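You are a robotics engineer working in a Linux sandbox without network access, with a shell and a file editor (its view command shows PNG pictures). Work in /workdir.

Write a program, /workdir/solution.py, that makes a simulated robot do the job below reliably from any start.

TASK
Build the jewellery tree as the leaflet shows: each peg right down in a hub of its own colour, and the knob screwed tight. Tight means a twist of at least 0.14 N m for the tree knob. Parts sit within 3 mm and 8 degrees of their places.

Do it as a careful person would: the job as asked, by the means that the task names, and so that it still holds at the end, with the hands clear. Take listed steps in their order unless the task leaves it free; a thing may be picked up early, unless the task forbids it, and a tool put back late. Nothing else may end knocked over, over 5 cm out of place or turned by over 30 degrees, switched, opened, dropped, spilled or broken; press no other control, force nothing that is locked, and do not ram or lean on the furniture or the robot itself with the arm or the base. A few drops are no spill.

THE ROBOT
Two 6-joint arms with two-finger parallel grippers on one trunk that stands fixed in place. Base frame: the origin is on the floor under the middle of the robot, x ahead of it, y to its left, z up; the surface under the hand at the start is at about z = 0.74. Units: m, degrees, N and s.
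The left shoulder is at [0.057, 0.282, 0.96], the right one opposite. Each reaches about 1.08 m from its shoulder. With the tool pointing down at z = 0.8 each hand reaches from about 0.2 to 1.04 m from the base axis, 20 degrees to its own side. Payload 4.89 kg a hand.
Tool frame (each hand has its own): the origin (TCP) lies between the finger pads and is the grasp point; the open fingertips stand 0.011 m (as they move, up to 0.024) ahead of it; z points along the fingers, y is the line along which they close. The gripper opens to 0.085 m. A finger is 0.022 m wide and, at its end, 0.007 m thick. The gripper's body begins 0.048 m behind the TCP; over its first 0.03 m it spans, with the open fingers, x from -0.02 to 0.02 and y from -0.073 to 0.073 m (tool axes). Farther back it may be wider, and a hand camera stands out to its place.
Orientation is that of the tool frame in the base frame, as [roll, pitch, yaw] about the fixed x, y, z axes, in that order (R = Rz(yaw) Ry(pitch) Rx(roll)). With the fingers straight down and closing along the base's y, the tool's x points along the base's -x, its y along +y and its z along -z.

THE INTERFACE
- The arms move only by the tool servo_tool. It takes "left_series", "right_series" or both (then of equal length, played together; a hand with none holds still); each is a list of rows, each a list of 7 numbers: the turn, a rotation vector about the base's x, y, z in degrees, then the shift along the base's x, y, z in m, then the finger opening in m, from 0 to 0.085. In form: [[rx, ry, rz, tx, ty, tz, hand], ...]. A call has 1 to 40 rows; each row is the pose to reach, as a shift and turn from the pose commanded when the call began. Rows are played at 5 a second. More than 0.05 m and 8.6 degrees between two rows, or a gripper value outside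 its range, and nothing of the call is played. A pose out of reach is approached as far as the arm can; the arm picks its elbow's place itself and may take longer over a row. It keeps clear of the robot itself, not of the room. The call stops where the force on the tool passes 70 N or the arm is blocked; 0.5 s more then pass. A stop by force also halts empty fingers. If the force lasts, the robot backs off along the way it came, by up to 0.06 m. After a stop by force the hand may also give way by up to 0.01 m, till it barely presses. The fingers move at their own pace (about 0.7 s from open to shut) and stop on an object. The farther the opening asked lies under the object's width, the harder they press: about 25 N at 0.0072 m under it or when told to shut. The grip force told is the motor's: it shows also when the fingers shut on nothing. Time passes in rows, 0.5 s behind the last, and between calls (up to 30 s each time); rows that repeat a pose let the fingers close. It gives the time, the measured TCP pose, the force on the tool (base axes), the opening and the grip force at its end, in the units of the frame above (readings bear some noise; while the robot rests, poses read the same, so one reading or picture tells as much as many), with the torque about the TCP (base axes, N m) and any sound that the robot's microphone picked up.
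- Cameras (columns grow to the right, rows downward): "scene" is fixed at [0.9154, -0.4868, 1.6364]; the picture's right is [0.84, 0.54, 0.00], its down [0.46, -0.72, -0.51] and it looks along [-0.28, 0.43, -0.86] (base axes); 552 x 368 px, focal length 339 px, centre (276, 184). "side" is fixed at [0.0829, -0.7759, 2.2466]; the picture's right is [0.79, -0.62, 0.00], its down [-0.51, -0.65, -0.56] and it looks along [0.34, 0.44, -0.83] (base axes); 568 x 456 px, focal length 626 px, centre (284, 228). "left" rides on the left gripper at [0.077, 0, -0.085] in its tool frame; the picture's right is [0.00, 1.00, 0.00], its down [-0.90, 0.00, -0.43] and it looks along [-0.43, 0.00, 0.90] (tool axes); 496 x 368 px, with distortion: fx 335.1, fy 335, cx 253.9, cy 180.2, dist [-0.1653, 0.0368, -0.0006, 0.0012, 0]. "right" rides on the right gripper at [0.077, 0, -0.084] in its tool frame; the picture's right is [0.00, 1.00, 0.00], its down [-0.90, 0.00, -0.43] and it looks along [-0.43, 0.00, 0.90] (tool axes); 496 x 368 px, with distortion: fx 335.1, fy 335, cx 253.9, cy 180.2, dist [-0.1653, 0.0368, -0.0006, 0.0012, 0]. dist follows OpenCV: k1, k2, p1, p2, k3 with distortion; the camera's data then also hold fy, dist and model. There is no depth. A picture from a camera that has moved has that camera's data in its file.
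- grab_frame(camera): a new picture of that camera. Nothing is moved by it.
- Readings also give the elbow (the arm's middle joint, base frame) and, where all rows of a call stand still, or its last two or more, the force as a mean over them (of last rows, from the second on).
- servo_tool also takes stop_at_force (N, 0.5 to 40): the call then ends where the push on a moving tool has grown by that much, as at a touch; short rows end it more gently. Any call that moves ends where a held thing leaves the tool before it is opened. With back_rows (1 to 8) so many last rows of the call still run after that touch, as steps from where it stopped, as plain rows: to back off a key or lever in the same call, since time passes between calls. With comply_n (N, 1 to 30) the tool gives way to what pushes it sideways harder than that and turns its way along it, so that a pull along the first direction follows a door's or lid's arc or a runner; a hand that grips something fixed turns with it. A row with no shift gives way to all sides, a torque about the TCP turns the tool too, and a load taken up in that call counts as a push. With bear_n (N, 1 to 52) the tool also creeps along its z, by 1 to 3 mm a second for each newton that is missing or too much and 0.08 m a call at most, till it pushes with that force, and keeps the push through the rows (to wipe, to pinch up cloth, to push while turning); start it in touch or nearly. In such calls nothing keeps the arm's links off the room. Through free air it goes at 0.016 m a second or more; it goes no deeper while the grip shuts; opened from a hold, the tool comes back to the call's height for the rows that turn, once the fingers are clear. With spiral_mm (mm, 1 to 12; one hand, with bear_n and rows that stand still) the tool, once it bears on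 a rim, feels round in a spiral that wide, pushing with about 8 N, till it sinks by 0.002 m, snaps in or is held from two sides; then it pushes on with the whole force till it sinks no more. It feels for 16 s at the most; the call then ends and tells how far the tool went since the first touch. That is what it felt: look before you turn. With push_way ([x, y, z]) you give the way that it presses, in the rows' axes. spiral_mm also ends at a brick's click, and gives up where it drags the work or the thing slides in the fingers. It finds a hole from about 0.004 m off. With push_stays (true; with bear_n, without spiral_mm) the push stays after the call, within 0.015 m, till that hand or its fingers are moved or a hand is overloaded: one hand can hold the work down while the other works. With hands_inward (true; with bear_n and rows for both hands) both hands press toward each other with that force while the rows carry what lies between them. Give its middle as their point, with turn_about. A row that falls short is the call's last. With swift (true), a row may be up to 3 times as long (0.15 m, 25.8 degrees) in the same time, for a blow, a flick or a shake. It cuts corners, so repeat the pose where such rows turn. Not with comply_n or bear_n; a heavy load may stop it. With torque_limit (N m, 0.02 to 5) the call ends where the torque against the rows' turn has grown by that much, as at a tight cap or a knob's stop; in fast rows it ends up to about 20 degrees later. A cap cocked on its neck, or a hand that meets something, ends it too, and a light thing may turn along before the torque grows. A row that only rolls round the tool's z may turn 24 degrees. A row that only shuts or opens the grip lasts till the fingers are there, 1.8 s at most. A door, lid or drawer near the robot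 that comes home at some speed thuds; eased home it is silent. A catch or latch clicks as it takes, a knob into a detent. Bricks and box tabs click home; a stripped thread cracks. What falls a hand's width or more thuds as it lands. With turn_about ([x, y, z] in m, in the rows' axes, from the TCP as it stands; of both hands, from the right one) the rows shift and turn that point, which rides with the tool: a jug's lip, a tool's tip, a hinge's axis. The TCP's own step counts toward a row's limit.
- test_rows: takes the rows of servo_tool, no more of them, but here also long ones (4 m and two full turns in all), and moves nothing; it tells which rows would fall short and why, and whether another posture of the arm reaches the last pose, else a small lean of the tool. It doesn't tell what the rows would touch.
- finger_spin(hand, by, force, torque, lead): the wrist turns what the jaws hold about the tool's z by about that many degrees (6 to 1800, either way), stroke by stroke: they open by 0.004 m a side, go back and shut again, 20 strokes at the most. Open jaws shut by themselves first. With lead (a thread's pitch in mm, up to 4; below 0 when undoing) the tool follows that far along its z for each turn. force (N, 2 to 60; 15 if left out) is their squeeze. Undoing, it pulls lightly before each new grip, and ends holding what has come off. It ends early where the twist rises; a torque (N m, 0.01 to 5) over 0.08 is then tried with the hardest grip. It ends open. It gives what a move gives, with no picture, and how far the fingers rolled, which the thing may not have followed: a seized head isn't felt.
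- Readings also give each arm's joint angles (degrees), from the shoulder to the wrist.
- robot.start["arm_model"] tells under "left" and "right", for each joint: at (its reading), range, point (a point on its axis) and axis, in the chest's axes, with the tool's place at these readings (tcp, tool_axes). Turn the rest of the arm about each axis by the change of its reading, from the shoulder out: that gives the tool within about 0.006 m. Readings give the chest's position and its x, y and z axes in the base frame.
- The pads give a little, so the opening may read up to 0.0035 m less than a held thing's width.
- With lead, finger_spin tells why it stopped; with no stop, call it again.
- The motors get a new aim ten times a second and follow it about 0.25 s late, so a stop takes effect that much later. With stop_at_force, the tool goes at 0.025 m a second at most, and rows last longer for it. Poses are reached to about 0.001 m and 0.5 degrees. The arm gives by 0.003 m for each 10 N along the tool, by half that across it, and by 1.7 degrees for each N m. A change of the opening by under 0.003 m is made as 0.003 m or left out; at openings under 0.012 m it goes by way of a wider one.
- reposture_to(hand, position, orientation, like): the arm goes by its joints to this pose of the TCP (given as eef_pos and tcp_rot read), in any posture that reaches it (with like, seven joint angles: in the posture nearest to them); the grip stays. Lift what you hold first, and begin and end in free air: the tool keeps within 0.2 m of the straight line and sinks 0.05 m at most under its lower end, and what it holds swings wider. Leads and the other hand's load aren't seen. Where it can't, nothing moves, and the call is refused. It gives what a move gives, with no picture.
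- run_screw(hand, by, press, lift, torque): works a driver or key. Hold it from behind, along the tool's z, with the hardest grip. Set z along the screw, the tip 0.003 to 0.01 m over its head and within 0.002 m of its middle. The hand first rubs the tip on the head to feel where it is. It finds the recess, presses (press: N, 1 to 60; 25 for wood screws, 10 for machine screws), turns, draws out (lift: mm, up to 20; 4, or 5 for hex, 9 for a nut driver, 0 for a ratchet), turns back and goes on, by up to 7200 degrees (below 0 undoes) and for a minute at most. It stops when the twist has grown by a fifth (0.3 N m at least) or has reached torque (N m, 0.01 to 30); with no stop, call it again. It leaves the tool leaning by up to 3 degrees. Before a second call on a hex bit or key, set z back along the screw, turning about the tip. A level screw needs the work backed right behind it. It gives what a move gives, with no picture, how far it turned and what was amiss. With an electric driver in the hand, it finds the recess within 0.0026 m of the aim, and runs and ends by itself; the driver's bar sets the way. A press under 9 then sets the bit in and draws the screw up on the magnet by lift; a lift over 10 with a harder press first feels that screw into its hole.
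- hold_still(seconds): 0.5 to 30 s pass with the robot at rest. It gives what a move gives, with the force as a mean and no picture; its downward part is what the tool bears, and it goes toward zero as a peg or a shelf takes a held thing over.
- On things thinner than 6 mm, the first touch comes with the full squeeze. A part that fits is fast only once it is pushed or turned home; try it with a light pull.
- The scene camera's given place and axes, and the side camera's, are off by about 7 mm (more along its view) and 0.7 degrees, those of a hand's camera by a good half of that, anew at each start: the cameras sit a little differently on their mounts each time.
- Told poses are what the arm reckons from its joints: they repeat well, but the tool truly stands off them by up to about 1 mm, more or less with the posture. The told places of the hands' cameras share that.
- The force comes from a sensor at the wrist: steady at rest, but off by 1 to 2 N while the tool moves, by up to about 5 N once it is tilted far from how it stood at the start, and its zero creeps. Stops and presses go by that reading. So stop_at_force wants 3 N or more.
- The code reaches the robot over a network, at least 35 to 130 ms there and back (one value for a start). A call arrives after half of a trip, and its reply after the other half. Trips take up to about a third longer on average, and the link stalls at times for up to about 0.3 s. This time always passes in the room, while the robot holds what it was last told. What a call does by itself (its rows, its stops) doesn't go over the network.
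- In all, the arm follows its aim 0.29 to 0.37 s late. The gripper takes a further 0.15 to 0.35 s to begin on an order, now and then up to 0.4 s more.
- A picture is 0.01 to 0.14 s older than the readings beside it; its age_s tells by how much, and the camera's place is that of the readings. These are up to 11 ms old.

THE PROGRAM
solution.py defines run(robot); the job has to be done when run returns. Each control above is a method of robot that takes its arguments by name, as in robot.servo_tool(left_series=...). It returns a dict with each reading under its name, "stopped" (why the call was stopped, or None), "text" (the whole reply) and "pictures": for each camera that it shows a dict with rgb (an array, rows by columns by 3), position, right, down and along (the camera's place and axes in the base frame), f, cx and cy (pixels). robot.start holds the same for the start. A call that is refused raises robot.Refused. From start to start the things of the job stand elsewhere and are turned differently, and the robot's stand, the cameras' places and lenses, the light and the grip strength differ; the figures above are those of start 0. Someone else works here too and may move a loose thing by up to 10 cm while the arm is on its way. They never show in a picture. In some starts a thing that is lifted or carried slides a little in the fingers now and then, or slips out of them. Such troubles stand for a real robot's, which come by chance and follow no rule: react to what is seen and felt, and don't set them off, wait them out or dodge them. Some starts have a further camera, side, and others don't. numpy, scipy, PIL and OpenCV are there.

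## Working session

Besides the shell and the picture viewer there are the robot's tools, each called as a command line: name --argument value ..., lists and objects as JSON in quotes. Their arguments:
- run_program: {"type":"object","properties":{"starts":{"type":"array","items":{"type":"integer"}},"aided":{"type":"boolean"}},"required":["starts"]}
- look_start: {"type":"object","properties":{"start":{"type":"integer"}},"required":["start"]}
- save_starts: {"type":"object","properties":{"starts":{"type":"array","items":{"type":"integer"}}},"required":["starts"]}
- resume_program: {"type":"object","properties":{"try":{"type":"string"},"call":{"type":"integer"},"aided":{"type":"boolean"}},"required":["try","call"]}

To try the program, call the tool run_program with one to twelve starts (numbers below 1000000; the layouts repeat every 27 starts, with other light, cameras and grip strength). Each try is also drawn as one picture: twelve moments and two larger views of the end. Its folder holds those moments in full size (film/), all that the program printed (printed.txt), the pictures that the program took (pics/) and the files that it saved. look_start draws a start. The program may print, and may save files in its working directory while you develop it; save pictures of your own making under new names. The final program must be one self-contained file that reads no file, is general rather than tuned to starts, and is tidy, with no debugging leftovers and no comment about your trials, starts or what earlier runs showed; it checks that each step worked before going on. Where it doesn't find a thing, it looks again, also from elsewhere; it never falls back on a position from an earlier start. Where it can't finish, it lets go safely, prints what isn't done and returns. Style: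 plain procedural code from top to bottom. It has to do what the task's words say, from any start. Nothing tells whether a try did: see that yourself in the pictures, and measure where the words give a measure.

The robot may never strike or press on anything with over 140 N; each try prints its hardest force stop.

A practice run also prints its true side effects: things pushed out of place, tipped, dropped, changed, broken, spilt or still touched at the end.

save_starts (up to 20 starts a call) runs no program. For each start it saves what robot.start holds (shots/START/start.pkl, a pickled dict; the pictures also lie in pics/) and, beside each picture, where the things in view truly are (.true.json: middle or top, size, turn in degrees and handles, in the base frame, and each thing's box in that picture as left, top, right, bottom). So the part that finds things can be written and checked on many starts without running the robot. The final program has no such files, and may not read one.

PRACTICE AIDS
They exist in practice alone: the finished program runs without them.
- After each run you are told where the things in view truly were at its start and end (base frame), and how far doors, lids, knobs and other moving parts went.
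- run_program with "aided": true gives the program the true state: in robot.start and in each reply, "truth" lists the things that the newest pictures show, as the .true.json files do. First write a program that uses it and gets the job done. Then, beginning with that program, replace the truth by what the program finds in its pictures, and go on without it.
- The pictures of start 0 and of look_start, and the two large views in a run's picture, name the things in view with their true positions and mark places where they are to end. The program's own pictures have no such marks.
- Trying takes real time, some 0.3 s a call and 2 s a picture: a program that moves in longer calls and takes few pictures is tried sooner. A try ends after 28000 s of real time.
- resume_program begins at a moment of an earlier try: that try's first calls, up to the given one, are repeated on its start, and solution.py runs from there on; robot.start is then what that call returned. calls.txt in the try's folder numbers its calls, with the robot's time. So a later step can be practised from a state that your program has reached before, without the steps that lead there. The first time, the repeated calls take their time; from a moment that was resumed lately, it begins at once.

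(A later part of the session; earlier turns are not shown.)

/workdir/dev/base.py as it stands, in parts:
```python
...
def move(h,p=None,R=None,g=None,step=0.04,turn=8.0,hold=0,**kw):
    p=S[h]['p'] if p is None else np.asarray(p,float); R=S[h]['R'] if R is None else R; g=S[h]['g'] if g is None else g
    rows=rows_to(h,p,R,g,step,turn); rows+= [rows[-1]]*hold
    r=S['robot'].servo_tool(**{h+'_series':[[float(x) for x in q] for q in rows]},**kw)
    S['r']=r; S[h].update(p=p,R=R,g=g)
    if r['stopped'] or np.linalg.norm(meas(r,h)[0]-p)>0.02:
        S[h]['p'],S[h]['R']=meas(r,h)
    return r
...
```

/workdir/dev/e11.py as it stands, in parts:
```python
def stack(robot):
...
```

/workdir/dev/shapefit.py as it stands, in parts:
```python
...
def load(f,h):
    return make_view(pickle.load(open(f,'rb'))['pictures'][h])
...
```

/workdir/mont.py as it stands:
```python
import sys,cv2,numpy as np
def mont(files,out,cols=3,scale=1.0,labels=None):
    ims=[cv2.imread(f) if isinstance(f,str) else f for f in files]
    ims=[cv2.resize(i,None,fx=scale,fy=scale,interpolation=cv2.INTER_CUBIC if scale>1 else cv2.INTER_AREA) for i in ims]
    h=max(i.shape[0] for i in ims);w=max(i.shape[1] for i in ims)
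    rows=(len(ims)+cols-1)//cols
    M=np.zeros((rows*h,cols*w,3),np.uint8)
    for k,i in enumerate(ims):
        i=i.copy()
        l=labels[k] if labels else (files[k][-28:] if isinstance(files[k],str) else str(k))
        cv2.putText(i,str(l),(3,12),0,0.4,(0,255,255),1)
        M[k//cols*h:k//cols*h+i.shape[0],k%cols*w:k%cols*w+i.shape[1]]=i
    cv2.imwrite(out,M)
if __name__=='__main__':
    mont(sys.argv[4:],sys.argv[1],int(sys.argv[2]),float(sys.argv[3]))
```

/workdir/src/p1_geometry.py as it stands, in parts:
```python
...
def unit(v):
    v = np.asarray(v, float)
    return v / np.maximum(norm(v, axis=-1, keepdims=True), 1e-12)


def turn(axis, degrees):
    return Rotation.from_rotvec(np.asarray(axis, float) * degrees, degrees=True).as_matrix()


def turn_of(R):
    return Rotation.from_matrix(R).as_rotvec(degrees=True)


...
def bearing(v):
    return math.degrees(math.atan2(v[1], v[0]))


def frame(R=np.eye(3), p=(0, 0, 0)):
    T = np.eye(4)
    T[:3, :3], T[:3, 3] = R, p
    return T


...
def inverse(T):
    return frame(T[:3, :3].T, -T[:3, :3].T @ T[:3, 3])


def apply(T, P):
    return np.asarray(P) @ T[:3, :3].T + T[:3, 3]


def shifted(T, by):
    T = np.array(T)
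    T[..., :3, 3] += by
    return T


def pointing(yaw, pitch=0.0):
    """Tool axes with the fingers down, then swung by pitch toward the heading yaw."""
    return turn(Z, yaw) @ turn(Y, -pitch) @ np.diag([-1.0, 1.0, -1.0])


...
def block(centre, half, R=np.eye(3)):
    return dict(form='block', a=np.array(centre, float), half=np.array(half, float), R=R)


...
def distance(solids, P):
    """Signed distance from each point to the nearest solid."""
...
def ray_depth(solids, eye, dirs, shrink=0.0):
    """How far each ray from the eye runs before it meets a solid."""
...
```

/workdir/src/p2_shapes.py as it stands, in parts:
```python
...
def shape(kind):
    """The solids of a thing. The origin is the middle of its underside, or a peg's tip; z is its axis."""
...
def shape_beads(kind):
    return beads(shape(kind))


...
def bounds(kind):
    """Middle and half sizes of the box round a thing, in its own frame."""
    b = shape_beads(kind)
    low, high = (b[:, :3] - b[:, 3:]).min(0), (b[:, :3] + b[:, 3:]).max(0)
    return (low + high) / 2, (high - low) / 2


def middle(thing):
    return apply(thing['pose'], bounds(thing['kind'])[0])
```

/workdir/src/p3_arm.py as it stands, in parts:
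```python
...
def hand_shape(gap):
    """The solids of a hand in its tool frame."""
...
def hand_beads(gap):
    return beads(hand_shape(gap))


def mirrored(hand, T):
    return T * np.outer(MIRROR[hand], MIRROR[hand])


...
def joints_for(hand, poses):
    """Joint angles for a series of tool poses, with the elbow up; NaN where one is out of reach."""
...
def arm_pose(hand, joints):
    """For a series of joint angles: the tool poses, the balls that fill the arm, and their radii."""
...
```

```bash
cd /workdir/src; cat > p4_motion.py <<'EOF'
# ---------------------------------------------------------------- what is known, and moving

link = {}           # the robot's interface
arms = {}           # per hand: measured pose, joints, opening and force; its camera; what it holds
things = []         # each has a kind, a pose and a place: 'table', 'tree', or the hand that holds it
furniture = []      # solids that never move
ROOMY = 0.05        # clearances are not told apart beyond this
PARKED = dict(left=frame(pointing(0), (0.45, 0.5, 1.12)), right=frame(pointing(0), (0.45, -0.5, 1.12)))


class Trouble(Exception):
    """A step went wrong; it can be tried again after a new look."""


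def take_readings(reply):
    for hand in HANDS:
        axes = Rotation.from_euler('xyz', reply[hand + '_tcp_rot'], degrees=True).as_matrix()
        arms[hand].update(pose=frame(axes, reply[hand + '_eef_pos']), gap=reply[hand + '_finger_gap'],
                          joints=np.delete(reply[hand + '_joint angles'], 2),
                          force=np.array(reply.get(hand + '_mean force', reply[hand + '_ft_force'])))
        if arms[hand]['held']:
            arms[hand]['held']['pose'] = arms[hand]['pose'] @ arms[hand]['held']['in hand']


def clearance(hand, joints, gap, load=None, skip=()):
    """For a series of joint angles: how far arm, hand and load stay from everything else."""
    joints = np.reshape(joints, (-1, 6))
    room = np.full(len(joints), -1.0)
    reached = ~np.isnan(joints[:, 0])
    if not reached.any():
        return room
    T, limb, limb_radius = arm_pose(hand, joints[reached])
    tool = hand_beads(round(gap, 3))
    if load:
        b = shape_beads(load['kind'])
        tool = np.r_[tool, np.c_[apply(load['in hand'], b[:, :3]), b[:, 3]]]
    P = np.concatenate([limb, tool[:, :3] @ T[:, :3, :3].transpose(0, 2, 1) + T[:, None, :3, 3]], 1)
    radius = np.r_[limb_radius, tool[:, 3]]
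    least = np.minimum(P[..., 2] - TABLE - radius, ROOMY).min(1)
    least = np.minimum(least, (0.72 - np.abs(P[..., 1]) - radius).min(1))
    least = np.minimum(least, P[:, len(limb_radius):, 0].min(1) - 0.2)

    other = arms['left' if hand == 'right' else 'right']
    _, other_limb, other_radius = arm_pose(other['hand'], other['joints'])
    coarse = radius > 0.01
    for centres, radii, mine in ((other_limb, other_radius + 0.03, coarse),
                                 (apply(other['pose'], [[(0, 0, -0.05), (0, 0, -0.12)]]), np.full(2, 0.13), coarse),
                                 (limb[:, :12], limb_radius[:12], coarse & (np.arange(len(radius)) >= len(limb_radius)))):
        apart = norm(P[:, mine, None] - centres[:, None], axis=-1) - radius[mine, None] - radii
        least = np.minimum(least, apart.min((1, 2)))

    low, high = (P - radius[:, None]).min(1) - ROOMY, (P + radius[:, None]).max(1) + ROOMY
    obstacles = [(np.eye(4), [s], s['a'], np.abs(s['R']) @ s['half']) for s in furniture]
    obstacles += [(t['pose'], shape(t['kind']), middle(t), np.abs(t['pose'][:3, :3]) @ bounds(t['kind'])[1])
                  for t in things if t['place'] not in HANDS and not any(t is s for s in skip)]
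    for pose, solids, centre, half in obstacles:
        rows = np.flatnonzero(((centre + half > low) & (centre - half < high)).all(1))
        if len(rows):
            i, j = np.nonzero((np.abs(P[rows] - centre) - half).max(2) < radius + least[rows, None].clip(0))
            np.minimum.at(least, rows[i], distance(solids, apply(inverse(pose), P[rows[i], j])) - radius[j])
    room[reached] = least
    return room


def between(A, B, steps):
    """Poses along the straight way from A to B, without A."""
    swing = turn_of(B[:3, :3] @ A[:3, :3].T)
    return np.array([frame(turn(swing, f) @ A[:3, :3], A[:3, 3] + f * (B - A)[:3, 3])
                     for f in np.arange(1, steps + 1) / steps])


def play(hand, poses, opening=None, **limits):
    """Moves the hand through the poses. Tells whether one of the limits ended the move."""
    arm = arms[hand]
    arm['opening'] = arm['opening'] if opening is None else opening
    poses = list(poses)
    while poses:
        rows = []
        while poses and len(rows) < 40:
            swing = turn_of(poses[0][:3, :3] @ arm['pose'][:3, :3].T)
            if rows and norm(swing) > 160:
                break
            rows.append([float(v) for v in (*swing, *(poses.pop(0) - arm['pose'])[:3, 3], arm['opening'])])
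        reply = link['robot'].servo_tool(**{hand + '_series': rows}, **limits)
        take_readings(reply)
        check_hold(hand, reply)
        if reply['stopped'] and not (limits and 'as was asked' in reply['stopped']):
            raise Trouble(f'the {hand} arm stopped: {reply["stopped"]}')
        if reply['stopped']:
            return True
    return False


def check_hold(hand, reply):
    held = arms[hand]['held']
    if held and ('left the tool' in (reply['stopped'] or '') or arms[hand]['gap'] < 0.003):
        arms[hand]['held'] = None
        things[:] = [t for t in things if t is not held]
        raise Trouble(f'the {held["kind"]} slipped out of the {hand} hand')


def glide(hand, goal, step=0.01, rest=0, **limits):
    """A straight move."""
    start = arms[hand]['pose']
    steps = max(norm((goal - start)[:3, 3]) / step, norm(turn_of(goal[:3, :3] @ start[:3, :3].T)) / min(400 * step, 7), 1)
    return play(hand, [*between(start, goal, math.ceil(steps))] + [goal] * rest, **limits)


def settle_at(hand, goal, within=0.0004):
    """A short straight move, corrected until the measured pose is the goal."""
    for _ in range(4):
        glide(hand, goal, step=0.008, rest=3)
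        if norm((goal - arms[hand]['pose'])[:3, 3]) < within:
            return


def set_fingers(hand, opening):
    play(hand, [arms[hand]['pose']] * 4, opening)


def find_path(hand, goal):
    """The quickest clear way to a pose through a handful of stepping poses, as rows to play."""
    arm = arms[hand]
    rod = next((t['pose'][:3, 3] for t in things if t['kind'] == 'foot'), np.zeros(3))
    stones = [goal, PARKED[hand]]
    for end in (arm['pose'], goal):
        away = unit((apply(end, (0, 0, -0.04)) - rod) * (1, 1, 0))
        ways = [up * Z + out * away for up in (0, 0.04, 0.1, 0.18, 0.28) for out in (0, 0.06, 0.15) if up or out]
        ways += [-back * end[:3, 2] for back in (0.03, 0.08)]
        stones += [shifted(end, way) for way in ways]
        for pull in (0, 0.12, 0.25):
            spot = end[:3, 3] + pull * unit(PARKED[hand][:3, 3] - end[:3, 3])
            stones += [frame(pointing(bearing(np.cross(end[:3, 1], Z))), (*spot[:2], z)) for z in (0.95, 1.13)]
    nodes = np.r_[[arm['joints']], joints_for(hand, stones)]
    room = clearance(hand, nodes, arm['gap'], arm['held'])
    if room[1] < 0:
        return None
    nodes = nodes[(room > 0.012) | (np.arange(len(nodes)) < 2)]
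    sweep = np.abs(nodes[:, None] - nodes[None]) @ np.radians([0.8, 0.7, 0.5, 0.3, 0.25, 0.1])
    cost, legs = sweep + 0.08, {}
    for _ in range(250):
        length, before = dijkstra(cost, indices=0, return_predecessors=True)
        if np.isinf(length[1]):
            return None
        route = [1]
        while route[0] != 0:
            route.insert(0, before[route[0]])
        for a, b in itertools.pairwise(route):
            if (a, b) not in legs:
                joints = np.linspace(nodes[a], nodes[b], 2 + int(sweep[a, b] / 0.015))
                free, T = clearance(hand, joints, arm['gap'], arm['held']), arm_pose(hand, joints)[0]
                near_ends = [r - 0.002 + 0.2 * norm((T - end)[:, :3, 3], axis=1) for r, end in zip(room, (arm['pose'], goal))]
                if (free < np.minimum(np.minimum(*near_ends), 0.015)).any():
                    cost[a, b] = 0
                    break
                legs[a, b] = paced(hand, joints, T, free)
        else:
            return [T for leg in itertools.pairwise(route) for T in legs[leg]]
    return None


def paced(hand, joints, T, free):
    """Spaces the rows of a leg: slow where there is little room, and with a halt at its end."""
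    step = np.clip(0.9 * np.minimum(free[1:], free[:-1]), 0.01, 0.04)
    swing = norm(turn_of(T[1:, :3, :3] @ T[:-1, :3, :3].transpose(0, 2, 1)), axis=1)
    time = np.r_[0, np.cumsum(np.maximum(norm(np.diff(T[:, :3, 3], axis=0), axis=1) / step, swing / np.minimum(300 * step, 7.5)))]
    ticks = np.r_[np.linspace(0, time[-1], math.ceil(time[-1]) + 1)[1:], time[-1]]
    return arm_pose(hand, np.stack([np.interp(ticks, time, q) for q in joints.T], 1))[0]


def travel(hand, goal):
    """A planned move. The other arm is parked first."""
    for mover, pose in [(h, PARKED[h]) for h in HANDS if h != hand] + [(hand, goal)]:
        if mover == hand or norm((arms[mover]['pose'] - pose)[:3, 3]) > 0.02:
            rows = find_path(mover, pose)
            if rows is None:
                raise Trouble(f'no clear way for the {mover} arm')
            play(mover, rows + [pose])


EOF
cd /workdir; cat > tmp/t2.py <<'EOF'
exec(''.join(open(f'/workdir/src/{f}.py').read() for f in ('p1_geometry','p2_shapes','p3_arm','p4_motion')))
import pickle,glob
v=pickle.load(open('/workdir/runs/019_start1/survey.pkl','rb'))[0]; p=v['pic']; print({k:p[k] for k in p if k!='rgb'})
mount=frame(np.array([[0,1,0],[-.903,0,-.43],[-.43,0,.903]]).T,(0.077,0,-0.085))
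def cam_at(x,y,yaw,pitch,z=1.08):
    R=pointing(yaw,pitch); o=R@[0.077,0,-0.085]
    return frame(R,[x-o[0],y-o[1],z])
L=[(0.58,0.38,0,-15),(0.76,0.33,0,-2),(0.80,0.04,70,-10),(0.58,0.22,-80,-15)]
gx,gy=np.meshgrid(np.arange(0.4,1.12,.01),np.arange(-.6,.6,.01),indexing='ij'); P=np.c_[gx.ravel(),gy.ravel(),0*gx.ravel()+.755]
cnt=np.zeros(len(P)); 
for h in HANDS:
    for l in L:
        T=cam_at(*l)
        if h=='right': T=mirrored('left',T)
        print(h,joints_for(h,T).round(0)); C=apply(inverse(T@mount),P)
        ok=(abs(C[:,0]/C[:,2])<.72)&(abs(C[:,1]/C[:,2])<.5)&(C[:,2]>0)&(norm(C,axis=1)<.6)
        d=unit(C)@mount[:3,:3].T
        ok&=np.isinf(ray_depth(hand_shape(.085)[:2]+hand_shape(.085)[6:],mount[:3,3],d,-0.003)); cnt+=ok
for r in cnt.reshape(gx.shape)[::-3,::-2]: print(''.join(str(int(c)) if c else '.' for c in r))
EOF
python3 tmp/t2.py
```

```text
{'position': array([0.5196, 0.3605, 1.1812]), 'right': array([-0.002 ,  1.    , -0.0025]), 'down': array([0.9833, 0.0024, 0.1822]), 'along': array([ 0.1822, -0.0021, -0.9833]), 'f': 335.1, 'cx': 253.9, 'cy': 180.2, 'fy': 335.0, 'dist': array([-0.1653,  0.0368, -0.0006,  0.0012,  0.    ]), 'model': 'radial', 'age_s': 0.035}
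left [[-9. 18. 75. 79. 92. -8.]]
left [[-3. 43. 40. 80. 90. -3.]]
left [[11. 52. 23. 74. 80. 81.]]
left [[ 18.  16.  80.  89. 103. -61.]]
right [[-9. 18. 75. 79. 92. -8.]]
right [[-3. 43. 40. 80. 90. -3.]]
right [[11. 52. 23. 74. 80. 81.]]
right [[ 18.  16.  80.  89. 103. -61.]]
......111111121111111.1111111111111111.111111121111111......
.....11111111221111111111112222221111111111112211111111.....
.....11111112222211111.11223333332211.11111222221111111.....
11...11111112222222211.12333344333321.11222222221111111...11
111111111112222222222222333333333333222222222222211111111111
111111111112222222222222233333333332222222222222211111111111
111111111122222222222222244333333442222222222222221111111111
112222222233333333333333334332233433333333333333332222222211
111222222333333444433333333332233333333334444333333222222111
111222223344444444433333322322223223333334444444443322222111
111122223334444444333333222322223222333333444444433322221111
111122233334444444333333334233332433333333444444433332221111
111122233223344444333334445334433544433333444443322332221111
1..111111111222223322333334334433433333223322222111111111..1
111111111111222223333333334333333433333333322222111111111111
111111111111222333333333344333333443333333333222111111111111
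111111111111233333333333343332233343333333333332111111111111
111111111112233333333333343332233343333333333332211111111111
111111111122233333333333343322223343333333333332221111111111
111111111111122222333333443322223344333333222221111111111111
111111111111122222222222332222222233222222222221111111111111
111111111111112222222222322222222223222222222211111111111111
..............1111111111111......1111111111111..............
..............1111111111111......1111111111111..............
```

```bash
cd /workdir; cat > dev/e13.py <<'EOF'
import pickle
def cam_at(x,y,yaw,pitch,z=1.08):
    R=pointing(yaw,pitch); o=R@[0.077,0,-0.085]
    return frame(R,[x-o[0],y-o[1],z])
def run(robot):
    link['robot']=robot; out=[]
    for h in HANDS: arms[h]=dict(hand=h,held=None,opening=OPEN)
    take_readings(robot.start)
    furniture.append(block((0.75,0,0.87),(0.35,0.6,0.145)))
    for h in HANDS: glide(h,shifted(arms[h]['pose'],(1.11-arms[h]['pose'][2,3])*Z),0.03)
    for h in HANDS:
        for l in [(0.58,0.38,0,-15),(0.76,0.33,0,-2),(0.80,0.04,70,-10),(0.58,0.22,-80,-15)]+[(0.74,0.15,0,22,1.1)]*(h=='left'):
            T=cam_at(*l)
            if h=='right': T=mirrored('left',T)
            travel(h,T)
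            r=robot.grab_frame(camera=h); out.append(dict(hand=h,pic=r['pictures'][h],truth=r.get('truth'),tool=arms[h]['pose'],gap=arms[h]['gap']))
    pickle.dump(out,open('survey.pkl','wb'))
EOF
cat src/p1*.py src/p2*.py src/p3*.py src/p4*.py dev/e13.py > solution.py
```

```text
(no output)
```

run_program --starts '[0,4,5,6,8,11,12,13,16,19,22,24]' --aided true

```text
start 0: the program ran to its end; ended at 38 s after 22 calls; force stops 0; side effects: none; picture: runs/020_start0/film.png
truly, at the start (base frame, m): marble tree foot middle [0.712, 0.017, 0.874], turned 2.0 degrees; ring dish middle [0.572, 0.0, 0.752], turned 99.0 degrees; brass spacer middle [0.838, -0.265, 0.758], turned -9.0 degrees; teal tree peg middle [0.638, 0.267, 0.759], turned -98.0 degrees; teal tree peg middle [0.632, 0.223, 0.759], turned -98.0 degrees; teal tree peg middle [0.626, 0.184, 0.759], turned -98.0 degrees; teal tree peg middle [0.62, 0.14, 0.759], turned -98.0 degrees; teal tree hub middle [0.745, -0.109, 0.757], turned 119.0 degrees; brass spacer middle [0.597, -0.156, 0.758], turned -48.0 degrees; pink tree peg middle [0.799, 0.293, 0.759], turned -99.0 degrees; pink tree peg middle [0.793, 0.251, 0.759], turned -99.0 degrees; pink tree peg middle [0.786, 0.207, 0.759], turned -99.0 degrees; pink tree peg middle [0.78, 0.166, 0.759], turned -99.0 degrees; pink tree hub middle [0.854, -0.336, 0.757], turned -85.0 degrees; brass spacer middle [0.888, -0.206, 0.758], turned 10.0 degrees; yellow tree peg middle [0.606, -0.255, 0.759], turned -103.0 degrees
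truly, at the end (base frame, m): marble tree foot middle [0.712, 0.017, 0.874], turned 2.0 degrees; ring dish middle [0.572, 0.0, 0.752], turned 99.0 degrees; brass spacer middle [0.838, -0.265, 0.758], turned -9.0 degrees; teal tree peg middle [0.638, 0.267, 0.759], turned -98.0 degrees; teal tree peg middle [0.632, 0.223, 0.759], turned -98.0 degrees; teal tree peg middle [0.626, 0.184, 0.759], turned -98.0 degrees; teal tree peg middle [0.62, 0.14, 0.759], turned -98.0 degrees; teal tree hub middle [0.745, -0.109, 0.757], turned 119.0 degrees; brass spacer middle [0.597, -0.156, 0.758], turned -48.0 degrees; pink tree peg middle [0.799, 0.293, 0.759], turned -99.0 degrees; pink tree peg middle [0.793, 0.251, 0.759], turned -99.0 degrees; pink tree peg middle [0.786, 0.207, 0.759], turned -99.0 degrees; pink tree peg middle [0.78, 0.166, 0.759], turned -99.0 degrees; pink tree hub middle [0.854, -0.336, 0.757], turned -85.0 degrees; brass spacer middle [0.888, -0.206, 0.758], turned 10.0 degrees; yellow tree peg middle [0.606, -0.255, 0.759], turned -103.0 degrees

start 4: the program ran to its end; ended at 40 s after 22 calls; force stops 0; side effects: none; picture: runs/020_start4/film.png
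truly, at the start (base frame, m): marble tree foot middle [0.75, -0.139, 0.874], turned -83.0 degrees; ring dish middle [0.605, -0.211, 0.752], turned 1.0 degrees; brass spacer middle [0.582, -0.105, 0.758], turned -164.0 degrees; teal tree peg middle [0.589, 0.226, 0.759], turned -64.0 degrees; teal tree peg middle [0.608, 0.186, 0.759], turned -64.0 degrees; teal tree peg middle [0.626, 0.15, 0.759], turned -64.0 degrees; teal tree peg middle [0.645, 0.11, 0.759], turned -64.0 degrees; teal tree hub middle [0.846, -0.275, 0.757], turned -95.0 degrees; brass spacer middle [0.678, -0.034, 0.758], turned 51.0 degrees; pink tree peg middle [0.836, 0.271, 0.759], turned -121.0 degrees; pink tree peg middle [0.815, 0.235, 0.759], turned -121.0 degrees; pink tree peg middle [0.792, 0.197, 0.759], turned -121.0 degrees; pink tree peg middle [0.771, 0.161, 0.759], turned -121.0 degrees; pink tree hub middle [0.763, -0.346, 0.757], turned -93.0 degrees; brass spacer middle [0.863, -0.083, 0.758], turned -166.0 degrees; yellow tree peg middle [0.631, -0.336, 0.759], turned -96.0 degrees
truly, at the end (base frame, m): marble tree foot middle [0.75, -0.139, 0.874], turned -83.0 degrees; ring dish middle [0.605, -0.211, 0.752], turned 1.0 degrees; brass spacer middle [0.582, -0.105, 0.758], turned -164.0 degrees; teal tree peg middle [0.589, 0.226, 0.759], turned -64.0 degrees; teal tree peg middle [0.608, 0.186, 0.759], turned -64.0 degrees; teal tree peg middle [0.626, 0.15, 0.759], turned -64.0 degrees; teal tree peg middle [0.645, 0.11, 0.759], turned -64.0 degrees; teal tree hub middle [0.846, -0.275, 0.757], turned -95.0 degrees; brass spacer middle [0.678, -0.034, 0.758], turned 51.0 degrees; pink tree peg middle [0.836, 0.271, 0.759], turned -121.0 degrees; pink tree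 peg middle [0.815, 0.235, 0.759], turned -121.0 degrees; pink tree peg middle [0.792, 0.197, 0.759], turned -121.0 degrees; pink tree peg middle [0.771, 0.161, 0.759], turned -121.0 degrees; pink tree hub middle [0.763, -0.346, 0.757], turned -93.0 degrees; brass spacer middle [0.863, -0.083, 0.758], turned -166.0 degrees; yellow tree peg middle [0.631, -0.336, 0.759], turned -96.0 degrees

start 5: the program ran to its end; ended at 40 s after 22 calls; force stops 0; side effects: none; picture: runs/020_start5/film.png
truly, at the start (base frame, m): marble tree foot middle [0.845, 0.055, 0.874], turned 142.0 degrees; ring dish middle [0.669, -0.039, 0.752], turned -93.0 degrees; brass spacer middle [0.632, 0.184, 0.758], turned 60.0 degrees; teal tree peg middle [0.744, 0.474, 0.759], turned -101.0 degrees; teal tree peg middle [0.735, 0.43, 0.759], turned -101.0 degrees; teal tree peg middle [0.728, 0.391, 0.759], turned -101.0 degrees; teal tree peg middle [0.719, 0.348, 0.759], turned -101.0 degrees; teal tree hub middle [0.799, -0.107, 0.757], turned -10.0 degrees; brass spacer middle [1.006, -0.161, 0.758], turned 169.0 degrees; pink tree peg middle [0.863, 0.41, 0.759], turned -76.0 degrees; pink tree peg middle [0.873, 0.369, 0.759], turned -76.0 degrees; pink tree peg middle [0.883, 0.326, 0.759], turned -76.0 degrees; pink tree peg middle [0.893, 0.285, 0.759], turned -76.0 degrees; pink tree hub middle [0.857, -0.237, 0.757], turned -112.0 degrees; brass spacer middle [0.671, 0.046, 0.758], turned 36.0 degrees; yellow tree peg middle [0.654, -0.191, 0.759], turned -98.0 degrees
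truly, at the end (base frame, m): marble tree foot middle [0.845, 0.055, 0.874], turned 142.0 degrees; ring dish middle [0.669, -0.039, 0.752], turned -93.0 degrees; brass spacer middle [0.632, 0.184, 0.758], turned 60.0 degrees; teal tree peg middle [0.744, 0.474, 0.759], turned -101.0 degrees; teal tree peg middle [0.735, 0.43, 0.759], turned -101.0 degrees; teal tree peg middle [0.728, 0.391, 0.759], turned -101.0 degrees; teal tree peg middle [0.719, 0.348, 0.759], turned -101.0 degrees; teal tree hub middle [0.799, -0.107, 0.757], turned -10.0 degrees; brass spacer middle [1.006, -0.161, 0.758], turned 169.0 degrees; pink tree peg middle [0.863, 0.41, 0.759], turned -76.0 degrees; pink tree peg middle [0.873, 0.369, 0.759], turned -76.0 degrees; pink tree peg middle [0.883, 0.326, 0.759], turned -76.0 degrees; pink tree peg middle [0.893, 0.285, 0.759], turned -76.0 degrees; pink tree hub middle [0.857, -0.237, 0.757], turned -112.0 degrees; brass spacer middle [0.671, 0.046, 0.758], turned 36.0 degrees; yellow tree peg middle [0.654, -0.191, 0.759], turned -98.0 degrees

start 6: the program ran to its end; ended at 41 s after 22 calls; force stops 0; side effects: none; picture: runs/020_start6/film.png
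truly, at the start (base frame, m): marble tree foot middle [0.719, -0.024, 0.874], turned 88.0 degrees; ring dish middle [0.569, 0.038, 0.752], turned 110.0 degrees; brass spacer middle [0.765, -0.167, 0.758], turned -94.0 degrees; teal tree peg middle [0.575, 0.413, 0.759], turned -62.0 degrees; teal tree peg middle [0.596, 0.373, 0.759], turned -62.0 degrees; teal tree peg middle [0.614, 0.338, 0.759], turned -62.0 degrees; teal tree peg middle [0.634, 0.299, 0.759], turned -62.0 degrees; teal tree hub middle [0.66, -0.202, 0.757], turned -135.0 degrees; brass spacer middle [0.761, 0.127, 0.758], turned 33.0 degrees; pink tree peg middle [0.764, 0.395, 0.759], turned -92.0 degrees; pink tree peg middle [0.763, 0.353, 0.759], turned -92.0 degrees; pink tree peg middle [0.761, 0.309, 0.759], turned -92.0 degrees; pink tree peg middle [0.76, 0.267, 0.759], turned -92.0 degrees; pink tree hub middle [0.851, -0.236, 0.757], turned -101.0 degrees; brass spacer middle [0.533, -0.084, 0.758], turned -5.0 degrees; yellow tree peg middle [0.635, -0.304, 0.759], turned -86.0 degrees
truly, at the end (base frame, m): marble tree foot middle [0.719, -0.024, 0.874], turned 88.0 degrees; ring dish middle [0.569, 0.038, 0.752], turned 110.0 degrees; brass spacer middle [0.765, -0.167, 0.758], turned -94.0 degrees; teal tree peg middle [0.575, 0.413, 0.759], turned -62.0 degrees; teal tree peg middle [0.596, 0.373, 0.759], turned -62.0 degrees; teal tree peg middle [0.614, 0.338, 0.759], turned -62.0 degrees; teal tree peg middle [0.634, 0.299, 0.759], turned -62.0 degrees; teal tree hub middle [0.66, -0.202, 0.757], turned -135.0 degrees; brass spacer middle [0.761, 0.127, 0.758], turned 33.0 degrees; pink tree peg middle [0.764, 0.395, 0.759], turned -92.0 degrees; pink tree peg middle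 [0.763, 0.353, 0.759], turned -92.0 degrees; pink tree peg middle [0.761, 0.309, 0.759], turned -92.0 degrees; pink tree peg middle [0.76, 0.267, 0.759], turned -92.0 degrees; pink tree hub middle [0.851, -0.236, 0.757], turned -101.0 degrees; brass spacer middle [0.533, -0.084, 0.758], turned -5.0 degrees; yellow tree peg middle [0.635, -0.304, 0.759], turned -86.0 degrees

start 8: the program ran to its end; ended at 40 s after 22 calls; force stops 0; side effects: none; picture: runs/020_start8/film.png
truly, at the start (base frame, m): marble tree foot middle [0.833, 0.052, 0.874], turned -88.0 degrees; ring dish middle [0.681, 0.184, 0.752], turned -180.0 degrees; brass spacer middle [0.628, -0.141, 0.758], turned 28.0 degrees; teal tree peg middle [0.646, 0.402, 0.759], turned -93.0 degrees; teal tree peg middle [0.643, 0.358, 0.759], turned -93.0 degrees; teal tree peg middle [0.641, 0.318, 0.759], turned -93.0 degrees; teal tree peg middle [0.638, 0.274, 0.759], turned -93.0 degrees; teal tree hub middle [0.961, -0.1, 0.757], turned 24.0 degrees; brass spacer middle [0.734, -0.068, 0.758], turned -14.0 degrees; pink tree peg middle [0.882, 0.449, 0.759], turned -67.0 degrees; pink tree peg middle [0.898, 0.411, 0.759], turned -67.0 degrees; pink tree peg middle [0.915, 0.37, 0.759], turned -67.0 degrees; pink tree peg middle [0.931, 0.331, 0.759], turned -67.0 degrees; pink tree hub middle [0.869, -0.253, 0.757], turned 129.0 degrees; brass spacer middle [0.821, -0.151, 0.758], turned 65.0 degrees; yellow tree peg middle [0.661, -0.204, 0.759], turned -70.0 degrees
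truly, at the end (base frame, m): marble tree foot middle [0.833, 0.052, 0.874], turned -88.0 degrees; ring dish middle [0.681, 0.184, 0.752], turned -180.0 degrees; brass spacer middle [0.628, -0.141, 0.758], turned 28.0 degrees; teal tree peg middle [0.646, 0.402, 0.759], turned -93.0 degrees; teal tree peg middle [0.643, 0.358, 0.759], turned -93.0 degrees; teal tree peg middle [0.641, 0.318, 0.759], turned -93.0 degrees; teal tree peg middle [0.638, 0.274, 0.759], turned -93.0 degrees; teal tree hub middle [0.961, -0.1, 0.757], turned 24.0 degrees; brass spacer middle [0.734, -0.068, 0.758], turned -14.0 degrees; pink tree peg middle [0.882, 0.449, 0.759], turned -67.0 degrees; pink tree peg middle [0.898, 0.411, 0.759], turned -67.0 degrees; pink tree peg middle [0.915, 0.37, 0.759], turned -67.0 degrees; pink tree peg middle [0.931, 0.331, 0.759], turned -67.0 degrees; pink tree hub middle [0.869, -0.253, 0.757], turned 129.0 degrees; brass spacer middle [0.821, -0.151, 0.758], turned 65.0 degrees; yellow tree peg middle [0.661, -0.204, 0.759], turned -70.0 degrees

start 11: the program ran to its end; ended at 40 s after 22 calls; force stops 0; side effects: none; picture: runs/020_start11/film.png
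truly, at the start (base frame, m): marble tree foot middle [0.744, 0.083, 0.874], turned -74.0 degrees; ring dish middle [0.583, 0.095, 0.752], turned 77.0 degrees; brass spacer middle [0.889, 0.068, 0.758], turned 155.0 degrees; teal tree peg middle [0.649, 0.464, 0.759], turned -98.0 degrees; teal tree peg middle [0.642, 0.42, 0.759], turned -98.0 degrees; teal tree peg middle [0.636, 0.381, 0.759], turned -98.0 degrees; teal tree peg middle [0.63, 0.337, 0.759], turned -98.0 degrees; teal tree hub middle [0.892, -0.012, 0.757], turned -18.0 degrees; brass spacer middle [0.52, -0.01, 0.758], turned -162.0 degrees; pink tree peg middle [0.814, 0.489, 0.759], turned -101.0 degrees; pink tree peg middle [0.806, 0.448, 0.759], turned -101.0 degrees; pink tree peg middle [0.797, 0.405, 0.759], turned -101.0 degrees; pink tree peg middle [0.789, 0.364, 0.759], turned -101.0 degrees; pink tree hub middle [0.711, -0.126, 0.757], turned 97.0 degrees; brass spacer middle [0.597, -0.272, 0.758], turned 49.0 degrees; yellow tree peg middle [0.6, -0.072, 0.759], turned -96.0 degrees
truly, at the end (base frame, m): marble tree foot middle [0.744, 0.083, 0.874], turned -74.0 degrees; ring dish middle [0.583, 0.095, 0.752], turned 77.0 degrees; brass spacer middle [0.889, 0.068, 0.758], turned 155.0 degrees; teal tree peg middle [0.649, 0.464, 0.759], turned -98.0 degrees; teal tree peg middle [0.642, 0.42, 0.759], turned -98.0 degrees; teal tree peg middle [0.636, 0.381, 0.759], turned -98.0 degrees; teal tree peg middle [0.63, 0.337, 0.759], turned -98.0 degrees; teal tree hub middle [0.892, -0.012, 0.757], turned -18.0 degrees; brass spacer middle [0.52, -0.01, 0.758], turned -162.0 degrees; pink tree peg middle [0.814, 0.489, 0.759], turned -101.0 degrees; pink tree peg middle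 [0.806, 0.448, 0.759], turned -101.0 degrees; pink tree peg middle [0.797, 0.405, 0.759], turned -101.0 degrees; pink tree peg middle [0.789, 0.364, 0.759], turned -101.0 degrees; pink tree hub middle [0.711, -0.126, 0.757], turned 97.0 degrees; brass spacer middle [0.597, -0.272, 0.758], turned 49.0 degrees; yellow tree peg middle [0.6, -0.072, 0.759], turned -96.0 degrees

start 12: the program ran to its end; ended at 40 s after 22 calls; force stops 0; side effects: none; picture: runs/020_start12/film.png
truly, at the start (base frame, m): marble tree foot middle [0.851, 0.066, 0.874], turned 89.0 degrees; ring dish middle [0.697, 0.049, 0.752], turned 64.0 degrees; brass spacer middle [0.587, -0.022, 0.758], turned 74.0 degrees; teal tree peg middle [0.679, 0.448, 0.759], turned -127.0 degrees; teal tree peg middle [0.653, 0.412, 0.759], turned -127.0 degrees; teal tree peg middle [0.629, 0.381, 0.759], turned -127.0 degrees; teal tree peg middle [0.602, 0.345, 0.759], turned -127.0 degrees; teal tree hub middle [0.74, -0.084, 0.757], turned -6.0 degrees; brass spacer middle [0.808, -0.251, 0.758], turned 55.0 degrees; pink tree peg middle [0.833, 0.423, 0.759], turned -108.0 degrees; pink tree peg middle [0.82, 0.383, 0.759], turned -108.0 degrees; pink tree peg middle [0.806, 0.341, 0.759], turned -108.0 degrees; pink tree peg middle [0.792, 0.301, 0.759], turned -108.0 degrees; pink tree hub middle [0.853, -0.178, 0.757], turned 109.0 degrees; brass spacer middle [0.607, -0.088, 0.758], turned -13.0 degrees; yellow tree peg middle [0.664, -0.176, 0.759], turned -73.0 degrees
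truly, at the end (base frame, m): marble tree foot middle [0.851, 0.066, 0.874], turned 89.0 degrees; ring dish middle [0.697, 0.049, 0.752], turned 64.0 degrees; brass spacer middle [0.587, -0.022, 0.758], turned 74.0 degrees; teal tree peg middle [0.679, 0.448, 0.759], turned -127.0 degrees; teal tree peg middle [0.653, 0.412, 0.759], turned -127.0 degrees; teal tree peg middle [0.629, 0.381, 0.759], turned -127.0 degrees; teal tree peg middle [0.602, 0.345, 0.759], turned -127.0 degrees; teal tree hub middle [0.74, -0.084, 0.757], turned -6.0 degrees; brass spacer middle [0.808, -0.251, 0.758], turned 55.0 degrees; pink tree peg middle [0.833, 0.423, 0.759], turned -108.0 degrees; pink tree peg middle [0.82, 0.383, 0.759], turned -108.0 degrees; pink tree peg middle [0.806, 0.341, 0.759], turned -108.0 degrees; pink tree peg middle [0.792, 0.301, 0.759], turned -108.0 degrees; pink tree hub middle [0.853, -0.178, 0.757], turned 109.0 degrees; brass spacer middle [0.607, -0.088, 0.758], turned -13.0 degrees; yellow tree peg middle [0.664, -0.176, 0.759], turned -73.0 degrees

start 13: the program ran to its end; ended at 40 s after 22 calls; force stops 0; side effects: none; picture: runs/020_start13/film.png
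truly, at the start (base frame, m): marble tree foot middle [0.856, -0.094, 0.874], turned -110.0 degrees; ring dish middle [0.678, 0.003, 0.752], turned 51.0 degrees; brass spacer middle [0.825, -0.384, 0.758], turned 126.0 degrees; teal tree peg middle [0.663, 0.303, 0.759], turned -67.0 degrees; teal tree peg middle [0.681, 0.262, 0.759], turned -67.0 degrees; teal tree peg middle [0.697, 0.226, 0.759], turned -67.0 degrees; teal tree peg middle [0.714, 0.185, 0.759], turned -67.0 degrees; teal tree hub middle [0.801, -0.23, 0.757], turned 93.0 degrees; brass spacer middle [1.003, -0.258, 0.758], turned 172.0 degrees; pink tree peg middle [0.861, 0.212, 0.759], turned -64.0 degrees; pink tree peg middle [0.88, 0.174, 0.759], turned -64.0 degrees; pink tree peg middle [0.899, 0.134, 0.759], turned -64.0 degrees; pink tree peg middle [0.918, 0.097, 0.759], turned -64.0 degrees; pink tree hub middle [0.903, -0.325, 0.757], turned -1.0 degrees; brass spacer middle [0.973, -0.202, 0.758], turned -66.0 degrees; yellow tree peg middle [0.642, -0.342, 0.759], turned -72.0 degrees
truly, at the end (base frame, m): marble tree foot middle [0.856, -0.094, 0.874], turned -110.0 degrees; ring dish middle [0.678, 0.003, 0.752], turned 51.0 degrees; brass spacer middle [0.825, -0.384, 0.758], turned 126.0 degrees; teal tree peg middle [0.663, 0.303, 0.759], turned -67.0 degrees; teal tree peg middle [0.681, 0.262, 0.759], turned -67.0 degrees; teal tree peg middle [0.697, 0.226, 0.759], turned -67.0 degrees; teal tree peg middle [0.714, 0.185, 0.759], turned -67.0 degrees; teal tree hub middle [0.801, -0.23, 0.757], turned 93.0 degrees; brass spacer middle [1.003, -0.258, 0.758], turned 172.0 degrees; pink tree peg middle [0.861, 0.212, 0.759], turned -64.0 degrees; pink tree peg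 middle [0.88, 0.174, 0.759], turned -64.0 degrees; pink tree peg middle [0.899, 0.134, 0.759], turned -64.0 degrees; pink tree peg middle [0.918, 0.097, 0.759], turned -64.0 degrees; pink tree hub middle [0.903, -0.325, 0.757], turned -1.0 degrees; brass spacer middle [0.973, -0.202, 0.758], turned -66.0 degrees; yellow tree peg middle [0.642, -0.342, 0.759], turned -72.0 degrees

start 16: the program ran to its end; ended at 40 s after 22 calls; force stops 0; side effects: none; picture: runs/020_start16/film.png
truly, at the start (base frame, m): marble tree foot middle [0.638, -0.04, 0.874], turned -98.0 degrees; ring dish middle [0.653, 0.466, 0.752], turned -177.0 degrees; brass spacer middle [0.873, -0.292, 0.758], turned -153.0 degrees; teal tree peg middle [0.677, 0.294, 0.759], turned -115.0 degrees; teal tree peg middle [0.659, 0.253, 0.759], turned -115.0 degrees; teal tree peg middle [0.642, 0.217, 0.759], turned -115.0 degrees; teal tree peg middle [0.623, 0.177, 0.759], turned -115.0 degrees; teal tree hub middle [0.763, -0.198, 0.757], turned 175.0 degrees; brass spacer middle [0.757, 0.0, 0.758], turned 44.0 degrees; pink tree peg middle [0.92, 0.376, 0.759], turned -109.0 degrees; pink tree peg middle [0.906, 0.336, 0.759], turned -109.0 degrees; pink tree peg middle [0.892, 0.294, 0.759], turned -109.0 degrees; pink tree peg middle [0.879, 0.254, 0.759], turned -109.0 degrees; pink tree hub middle [0.852, -0.184, 0.757], turned 84.0 degrees; brass spacer middle [0.756, -0.096, 0.758], turned -153.0 degrees; yellow tree peg middle [0.591, -0.207, 0.759], turned -77.0 degrees
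truly, at the end (base frame, m): marble tree foot middle [0.638, -0.04, 0.874], turned -98.0 degrees; ring dish middle [0.653, 0.466, 0.752], turned -177.0 degrees; brass spacer middle [0.873, -0.292, 0.758], turned -153.0 degrees; teal tree peg middle [0.677, 0.294, 0.759], turned -115.0 degrees; teal tree peg middle [0.659, 0.253, 0.759], turned -115.0 degrees; teal tree peg middle [0.642, 0.217, 0.759], turned -115.0 degrees; teal tree peg middle [0.623, 0.177, 0.759], turned -115.0 degrees; teal tree hub middle [0.763, -0.198, 0.757], turned 175.0 degrees; brass spacer middle [0.757, 0.0, 0.758], turned 44.0 degrees; pink tree peg middle [0.92, 0.376, 0.759], turned -109.0 degrees; pink tree peg middle [0.906, 0.336, 0.759], turned -109.0 degrees; pink tree peg middle [0.892, 0.294, 0.759], turned -109.0 degrees; pink tree peg middle [0.879, 0.254, 0.759], turned -109.0 degrees; pink tree hub middle [0.852, -0.184, 0.757], turned 84.0 degrees; brass spacer middle [0.756, -0.096, 0.758], turned -153.0 degrees; yellow tree peg middle [0.591, -0.207, 0.759], turned -77.0 degrees

start 19: the program ran to its end; ended at 38 s after 22 calls; force stops 0; side effects: none; picture: runs/020_start19/film.png
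truly, at the start (base frame, m): marble tree foot middle [0.579, -0.153, 0.874], turned -139.0 degrees; ring dish middle [0.596, 0.035, 0.752], turned -105.0 degrees; brass spacer middle [0.734, -0.359, 0.758], turned 146.0 degrees; teal tree peg middle [0.536, 0.294, 0.759], turned -85.0 degrees; teal tree peg middle [0.539, 0.25, 0.759], turned -85.0 degrees; teal tree peg middle [0.542, 0.211, 0.759], turned -85.0 degrees; teal tree peg middle [0.546, 0.167, 0.759], turned -85.0 degrees; teal tree hub middle [0.748, -0.136, 0.757], turned -61.0 degrees; brass spacer middle [0.74, -0.297, 0.758], turned -16.0 degrees; pink tree peg middle [0.822, 0.292, 0.759], turned -77.0 degrees; pink tree peg middle [0.831, 0.252, 0.759], turned -77.0 degrees; pink tree peg middle [0.841, 0.208, 0.759], turned -77.0 degrees; pink tree peg middle [0.85, 0.167, 0.759], turned -77.0 degrees; pink tree hub middle [0.936, -0.121, 0.757], turned -54.0 degrees; brass spacer middle [0.839, -0.144, 0.758], turned 176.0 degrees; yellow tree peg middle [0.63, -0.31, 0.759], turned -82.0 degrees
truly, at the end (base frame, m): marble tree foot middle [0.579, -0.153, 0.874], turned -139.0 degrees; ring dish middle [0.596, 0.035, 0.752], turned -105.0 degrees; brass spacer middle [0.734, -0.359, 0.758], turned 146.0 degrees; teal tree peg middle [0.536, 0.294, 0.759], turned -85.0 degrees; teal tree peg middle [0.539, 0.25, 0.759], turned -85.0 degrees; teal tree peg middle [0.542, 0.211, 0.759], turned -85.0 degrees; teal tree peg middle [0.546, 0.167, 0.759], turned -85.0 degrees; teal tree hub middle [0.748, -0.136, 0.757], turned -61.0 degrees; brass spacer middle [0.74, -0.297, 0.758], turned -16.0 degrees; pink tree peg middle [0.822, 0.292, 0.759], turned -77.0 degrees; pink tree peg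 middle [0.831, 0.252, 0.759], turned -77.0 degrees; pink tree peg middle [0.841, 0.208, 0.759], turned -77.0 degrees; pink tree peg middle [0.85, 0.167, 0.759], turned -77.0 degrees; pink tree hub middle [0.936, -0.121, 0.757], turned -54.0 degrees; brass spacer middle [0.839, -0.144, 0.758], turned 176.0 degrees; yellow tree peg middle [0.63, -0.31, 0.759], turned -82.0 degrees

start 22: the program ran to its end; ended at 40 s after 22 calls; force stops 0; side effects: none; picture: runs/020_start22/film.png
truly, at the start (base frame, m): marble tree foot middle [0.694, -0.015, 0.874], turned -109.0 degrees; ring dish middle [0.504, -0.175, 0.752], turned 34.0 degrees; brass spacer middle [0.528, 0.109, 0.758], turned 101.0 degrees; teal tree peg middle [0.599, 0.347, 0.759], turned -91.0 degrees; teal tree peg middle [0.598, 0.303, 0.759], turned -91.0 degrees; teal tree peg middle [0.598, 0.263, 0.759], turned -91.0 degrees; teal tree peg middle [0.597, 0.219, 0.759], turned -91.0 degrees; teal tree hub middle [0.791, -0.16, 0.757], turned 10.0 degrees; brass spacer middle [0.449, -0.358, 0.758], turned 120.0 degrees; pink tree peg middle [0.724, 0.333, 0.759], turned -88.0 degrees; pink tree peg middle [0.726, 0.291, 0.759], turned -88.0 degrees; pink tree peg middle [0.728, 0.247, 0.759], turned -88.0 degrees; pink tree peg middle [0.73, 0.205, 0.759], turned -88.0 degrees; pink tree hub middle [0.647, -0.173, 0.757], turned -150.0 degrees; brass spacer middle [0.715, -0.488, 0.758], turned 106.0 degrees; yellow tree peg middle [0.518, -0.304, 0.759], turned -82.0 degrees
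truly, at the end (base frame, m): marble tree foot middle [0.694, -0.015, 0.874], turned -109.0 degrees; ring dish middle [0.504, -0.175, 0.752], turned 34.0 degrees; brass spacer middle [0.528, 0.109, 0.758], turned 101.0 degrees; teal tree peg middle [0.599, 0.347, 0.759], turned -91.0 degrees; teal tree peg middle [0.598, 0.303, 0.759], turned -91.0 degrees; teal tree peg middle [0.598, 0.263, 0.759], turned -91.0 degrees; teal tree peg middle [0.597, 0.219, 0.759], turned -91.0 degrees; teal tree hub middle [0.791, -0.16, 0.757], turned 10.0 degrees; brass spacer middle [0.449, -0.358, 0.758], turned 120.0 degrees; pink tree peg middle [0.724, 0.333, 0.759], turned -88.0 degrees; pink tree peg middle [0.726, 0.291, 0.759], turned -88.0 degrees; pink tree peg middle [0.728, 0.247, 0.759], turned -88.0 degrees; pink tree peg middle [0.73, 0.205, 0.759], turned -88.0 degrees; pink tree hub middle [0.647, -0.173, 0.757], turned -150.0 degrees; brass spacer middle [0.715, -0.488, 0.758], turned 106.0 degrees; yellow tree peg middle [0.518, -0.304, 0.759], turned -82.0 degrees

start 24: the program ran to its end; ended at 39 s after 22 calls; force stops 0; side effects: none; picture: runs/020_start24/film.png
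truly, at the start (base frame, m): marble tree foot middle [0.95, -0.032, 0.874], turned -104.0 degrees; ring dish middle [0.772, 0.134, 0.752], turned 150.0 degrees; brass spacer middle [0.66, 0.185, 0.758], turned 180.0 degrees; teal tree peg middle [0.66, 0.424, 0.759], turned -119.0 degrees; teal tree peg middle [0.638, 0.385, 0.759], turned -119.0 degrees; teal tree peg middle [0.618, 0.351, 0.759], turned -119.0 degrees; teal tree peg middle [0.597, 0.312, 0.759], turned -119.0 degrees; teal tree hub middle [0.651, -0.041, 0.757], turned -63.0 degrees; brass spacer middle [0.653, 0.101, 0.758], turned -35.0 degrees; pink tree peg middle [0.811, 0.465, 0.759], turned -93.0 degrees; pink tree peg middle [0.809, 0.423, 0.759], turned -93.0 degrees; pink tree peg middle [0.807, 0.379, 0.759], turned -93.0 degrees; pink tree peg middle [0.804, 0.337, 0.759], turned -93.0 degrees; pink tree hub middle [0.89, -0.182, 0.757], turned 178.0 degrees; brass spacer middle [0.75, -0.146, 0.758], turned 8.0 degrees; yellow tree peg middle [0.623, -0.162, 0.759], turned -89.0 degrees
truly, at the end (base frame, m): marble tree foot middle [0.95, -0.032, 0.874], turned -104.0 degrees; ring dish middle [0.772, 0.134, 0.752], turned 150.0 degrees; brass spacer middle [0.66, 0.185, 0.758], turned 180.0 degrees; teal tree peg middle [0.66, 0.424, 0.759], turned -119.0 degrees; teal tree peg middle [0.638, 0.385, 0.759], turned -119.0 degrees; teal tree peg middle [0.618, 0.351, 0.759], turned -119.0 degrees; teal tree peg middle [0.597, 0.312, 0.759], turned -119.0 degrees; teal tree hub middle [0.651, -0.041, 0.757], turned -63.0 degrees; brass spacer middle [0.653, 0.101, 0.758], turned -35.0 degrees; pink tree peg middle [0.811, 0.465, 0.759], turned -93.0 degrees; pink tree peg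 middle [0.809, 0.423, 0.759], turned -93.0 degrees; pink tree peg middle [0.807, 0.379, 0.759], turned -93.0 degrees; pink tree peg middle [0.804, 0.337, 0.759], turned -93.0 degrees; pink tree hub middle [0.89, -0.182, 0.757], turned 178.0 degrees; brass spacer middle [0.75, -0.146, 0.758], turned 8.0 degrees; yellow tree peg middle [0.623, -0.162, 0.759], turned -89.0 degrees
```

```bash
cd /workdir; python3 - <<'EOF'
import pickle,glob,cv2
from mont import mont
ims=[];L=[]
for d in sorted(glob.glob('runs/020_start*/survey.pkl')):
    v=pickle.load(open(d,'rb'))[4]; ims.append(v['pic']['rgb'][::-1,::-1,::-1]); L.append(d[9:16])
mont(ims,'tmp/a.png',4,1,L)
EOF
```

```text
(no output)
```

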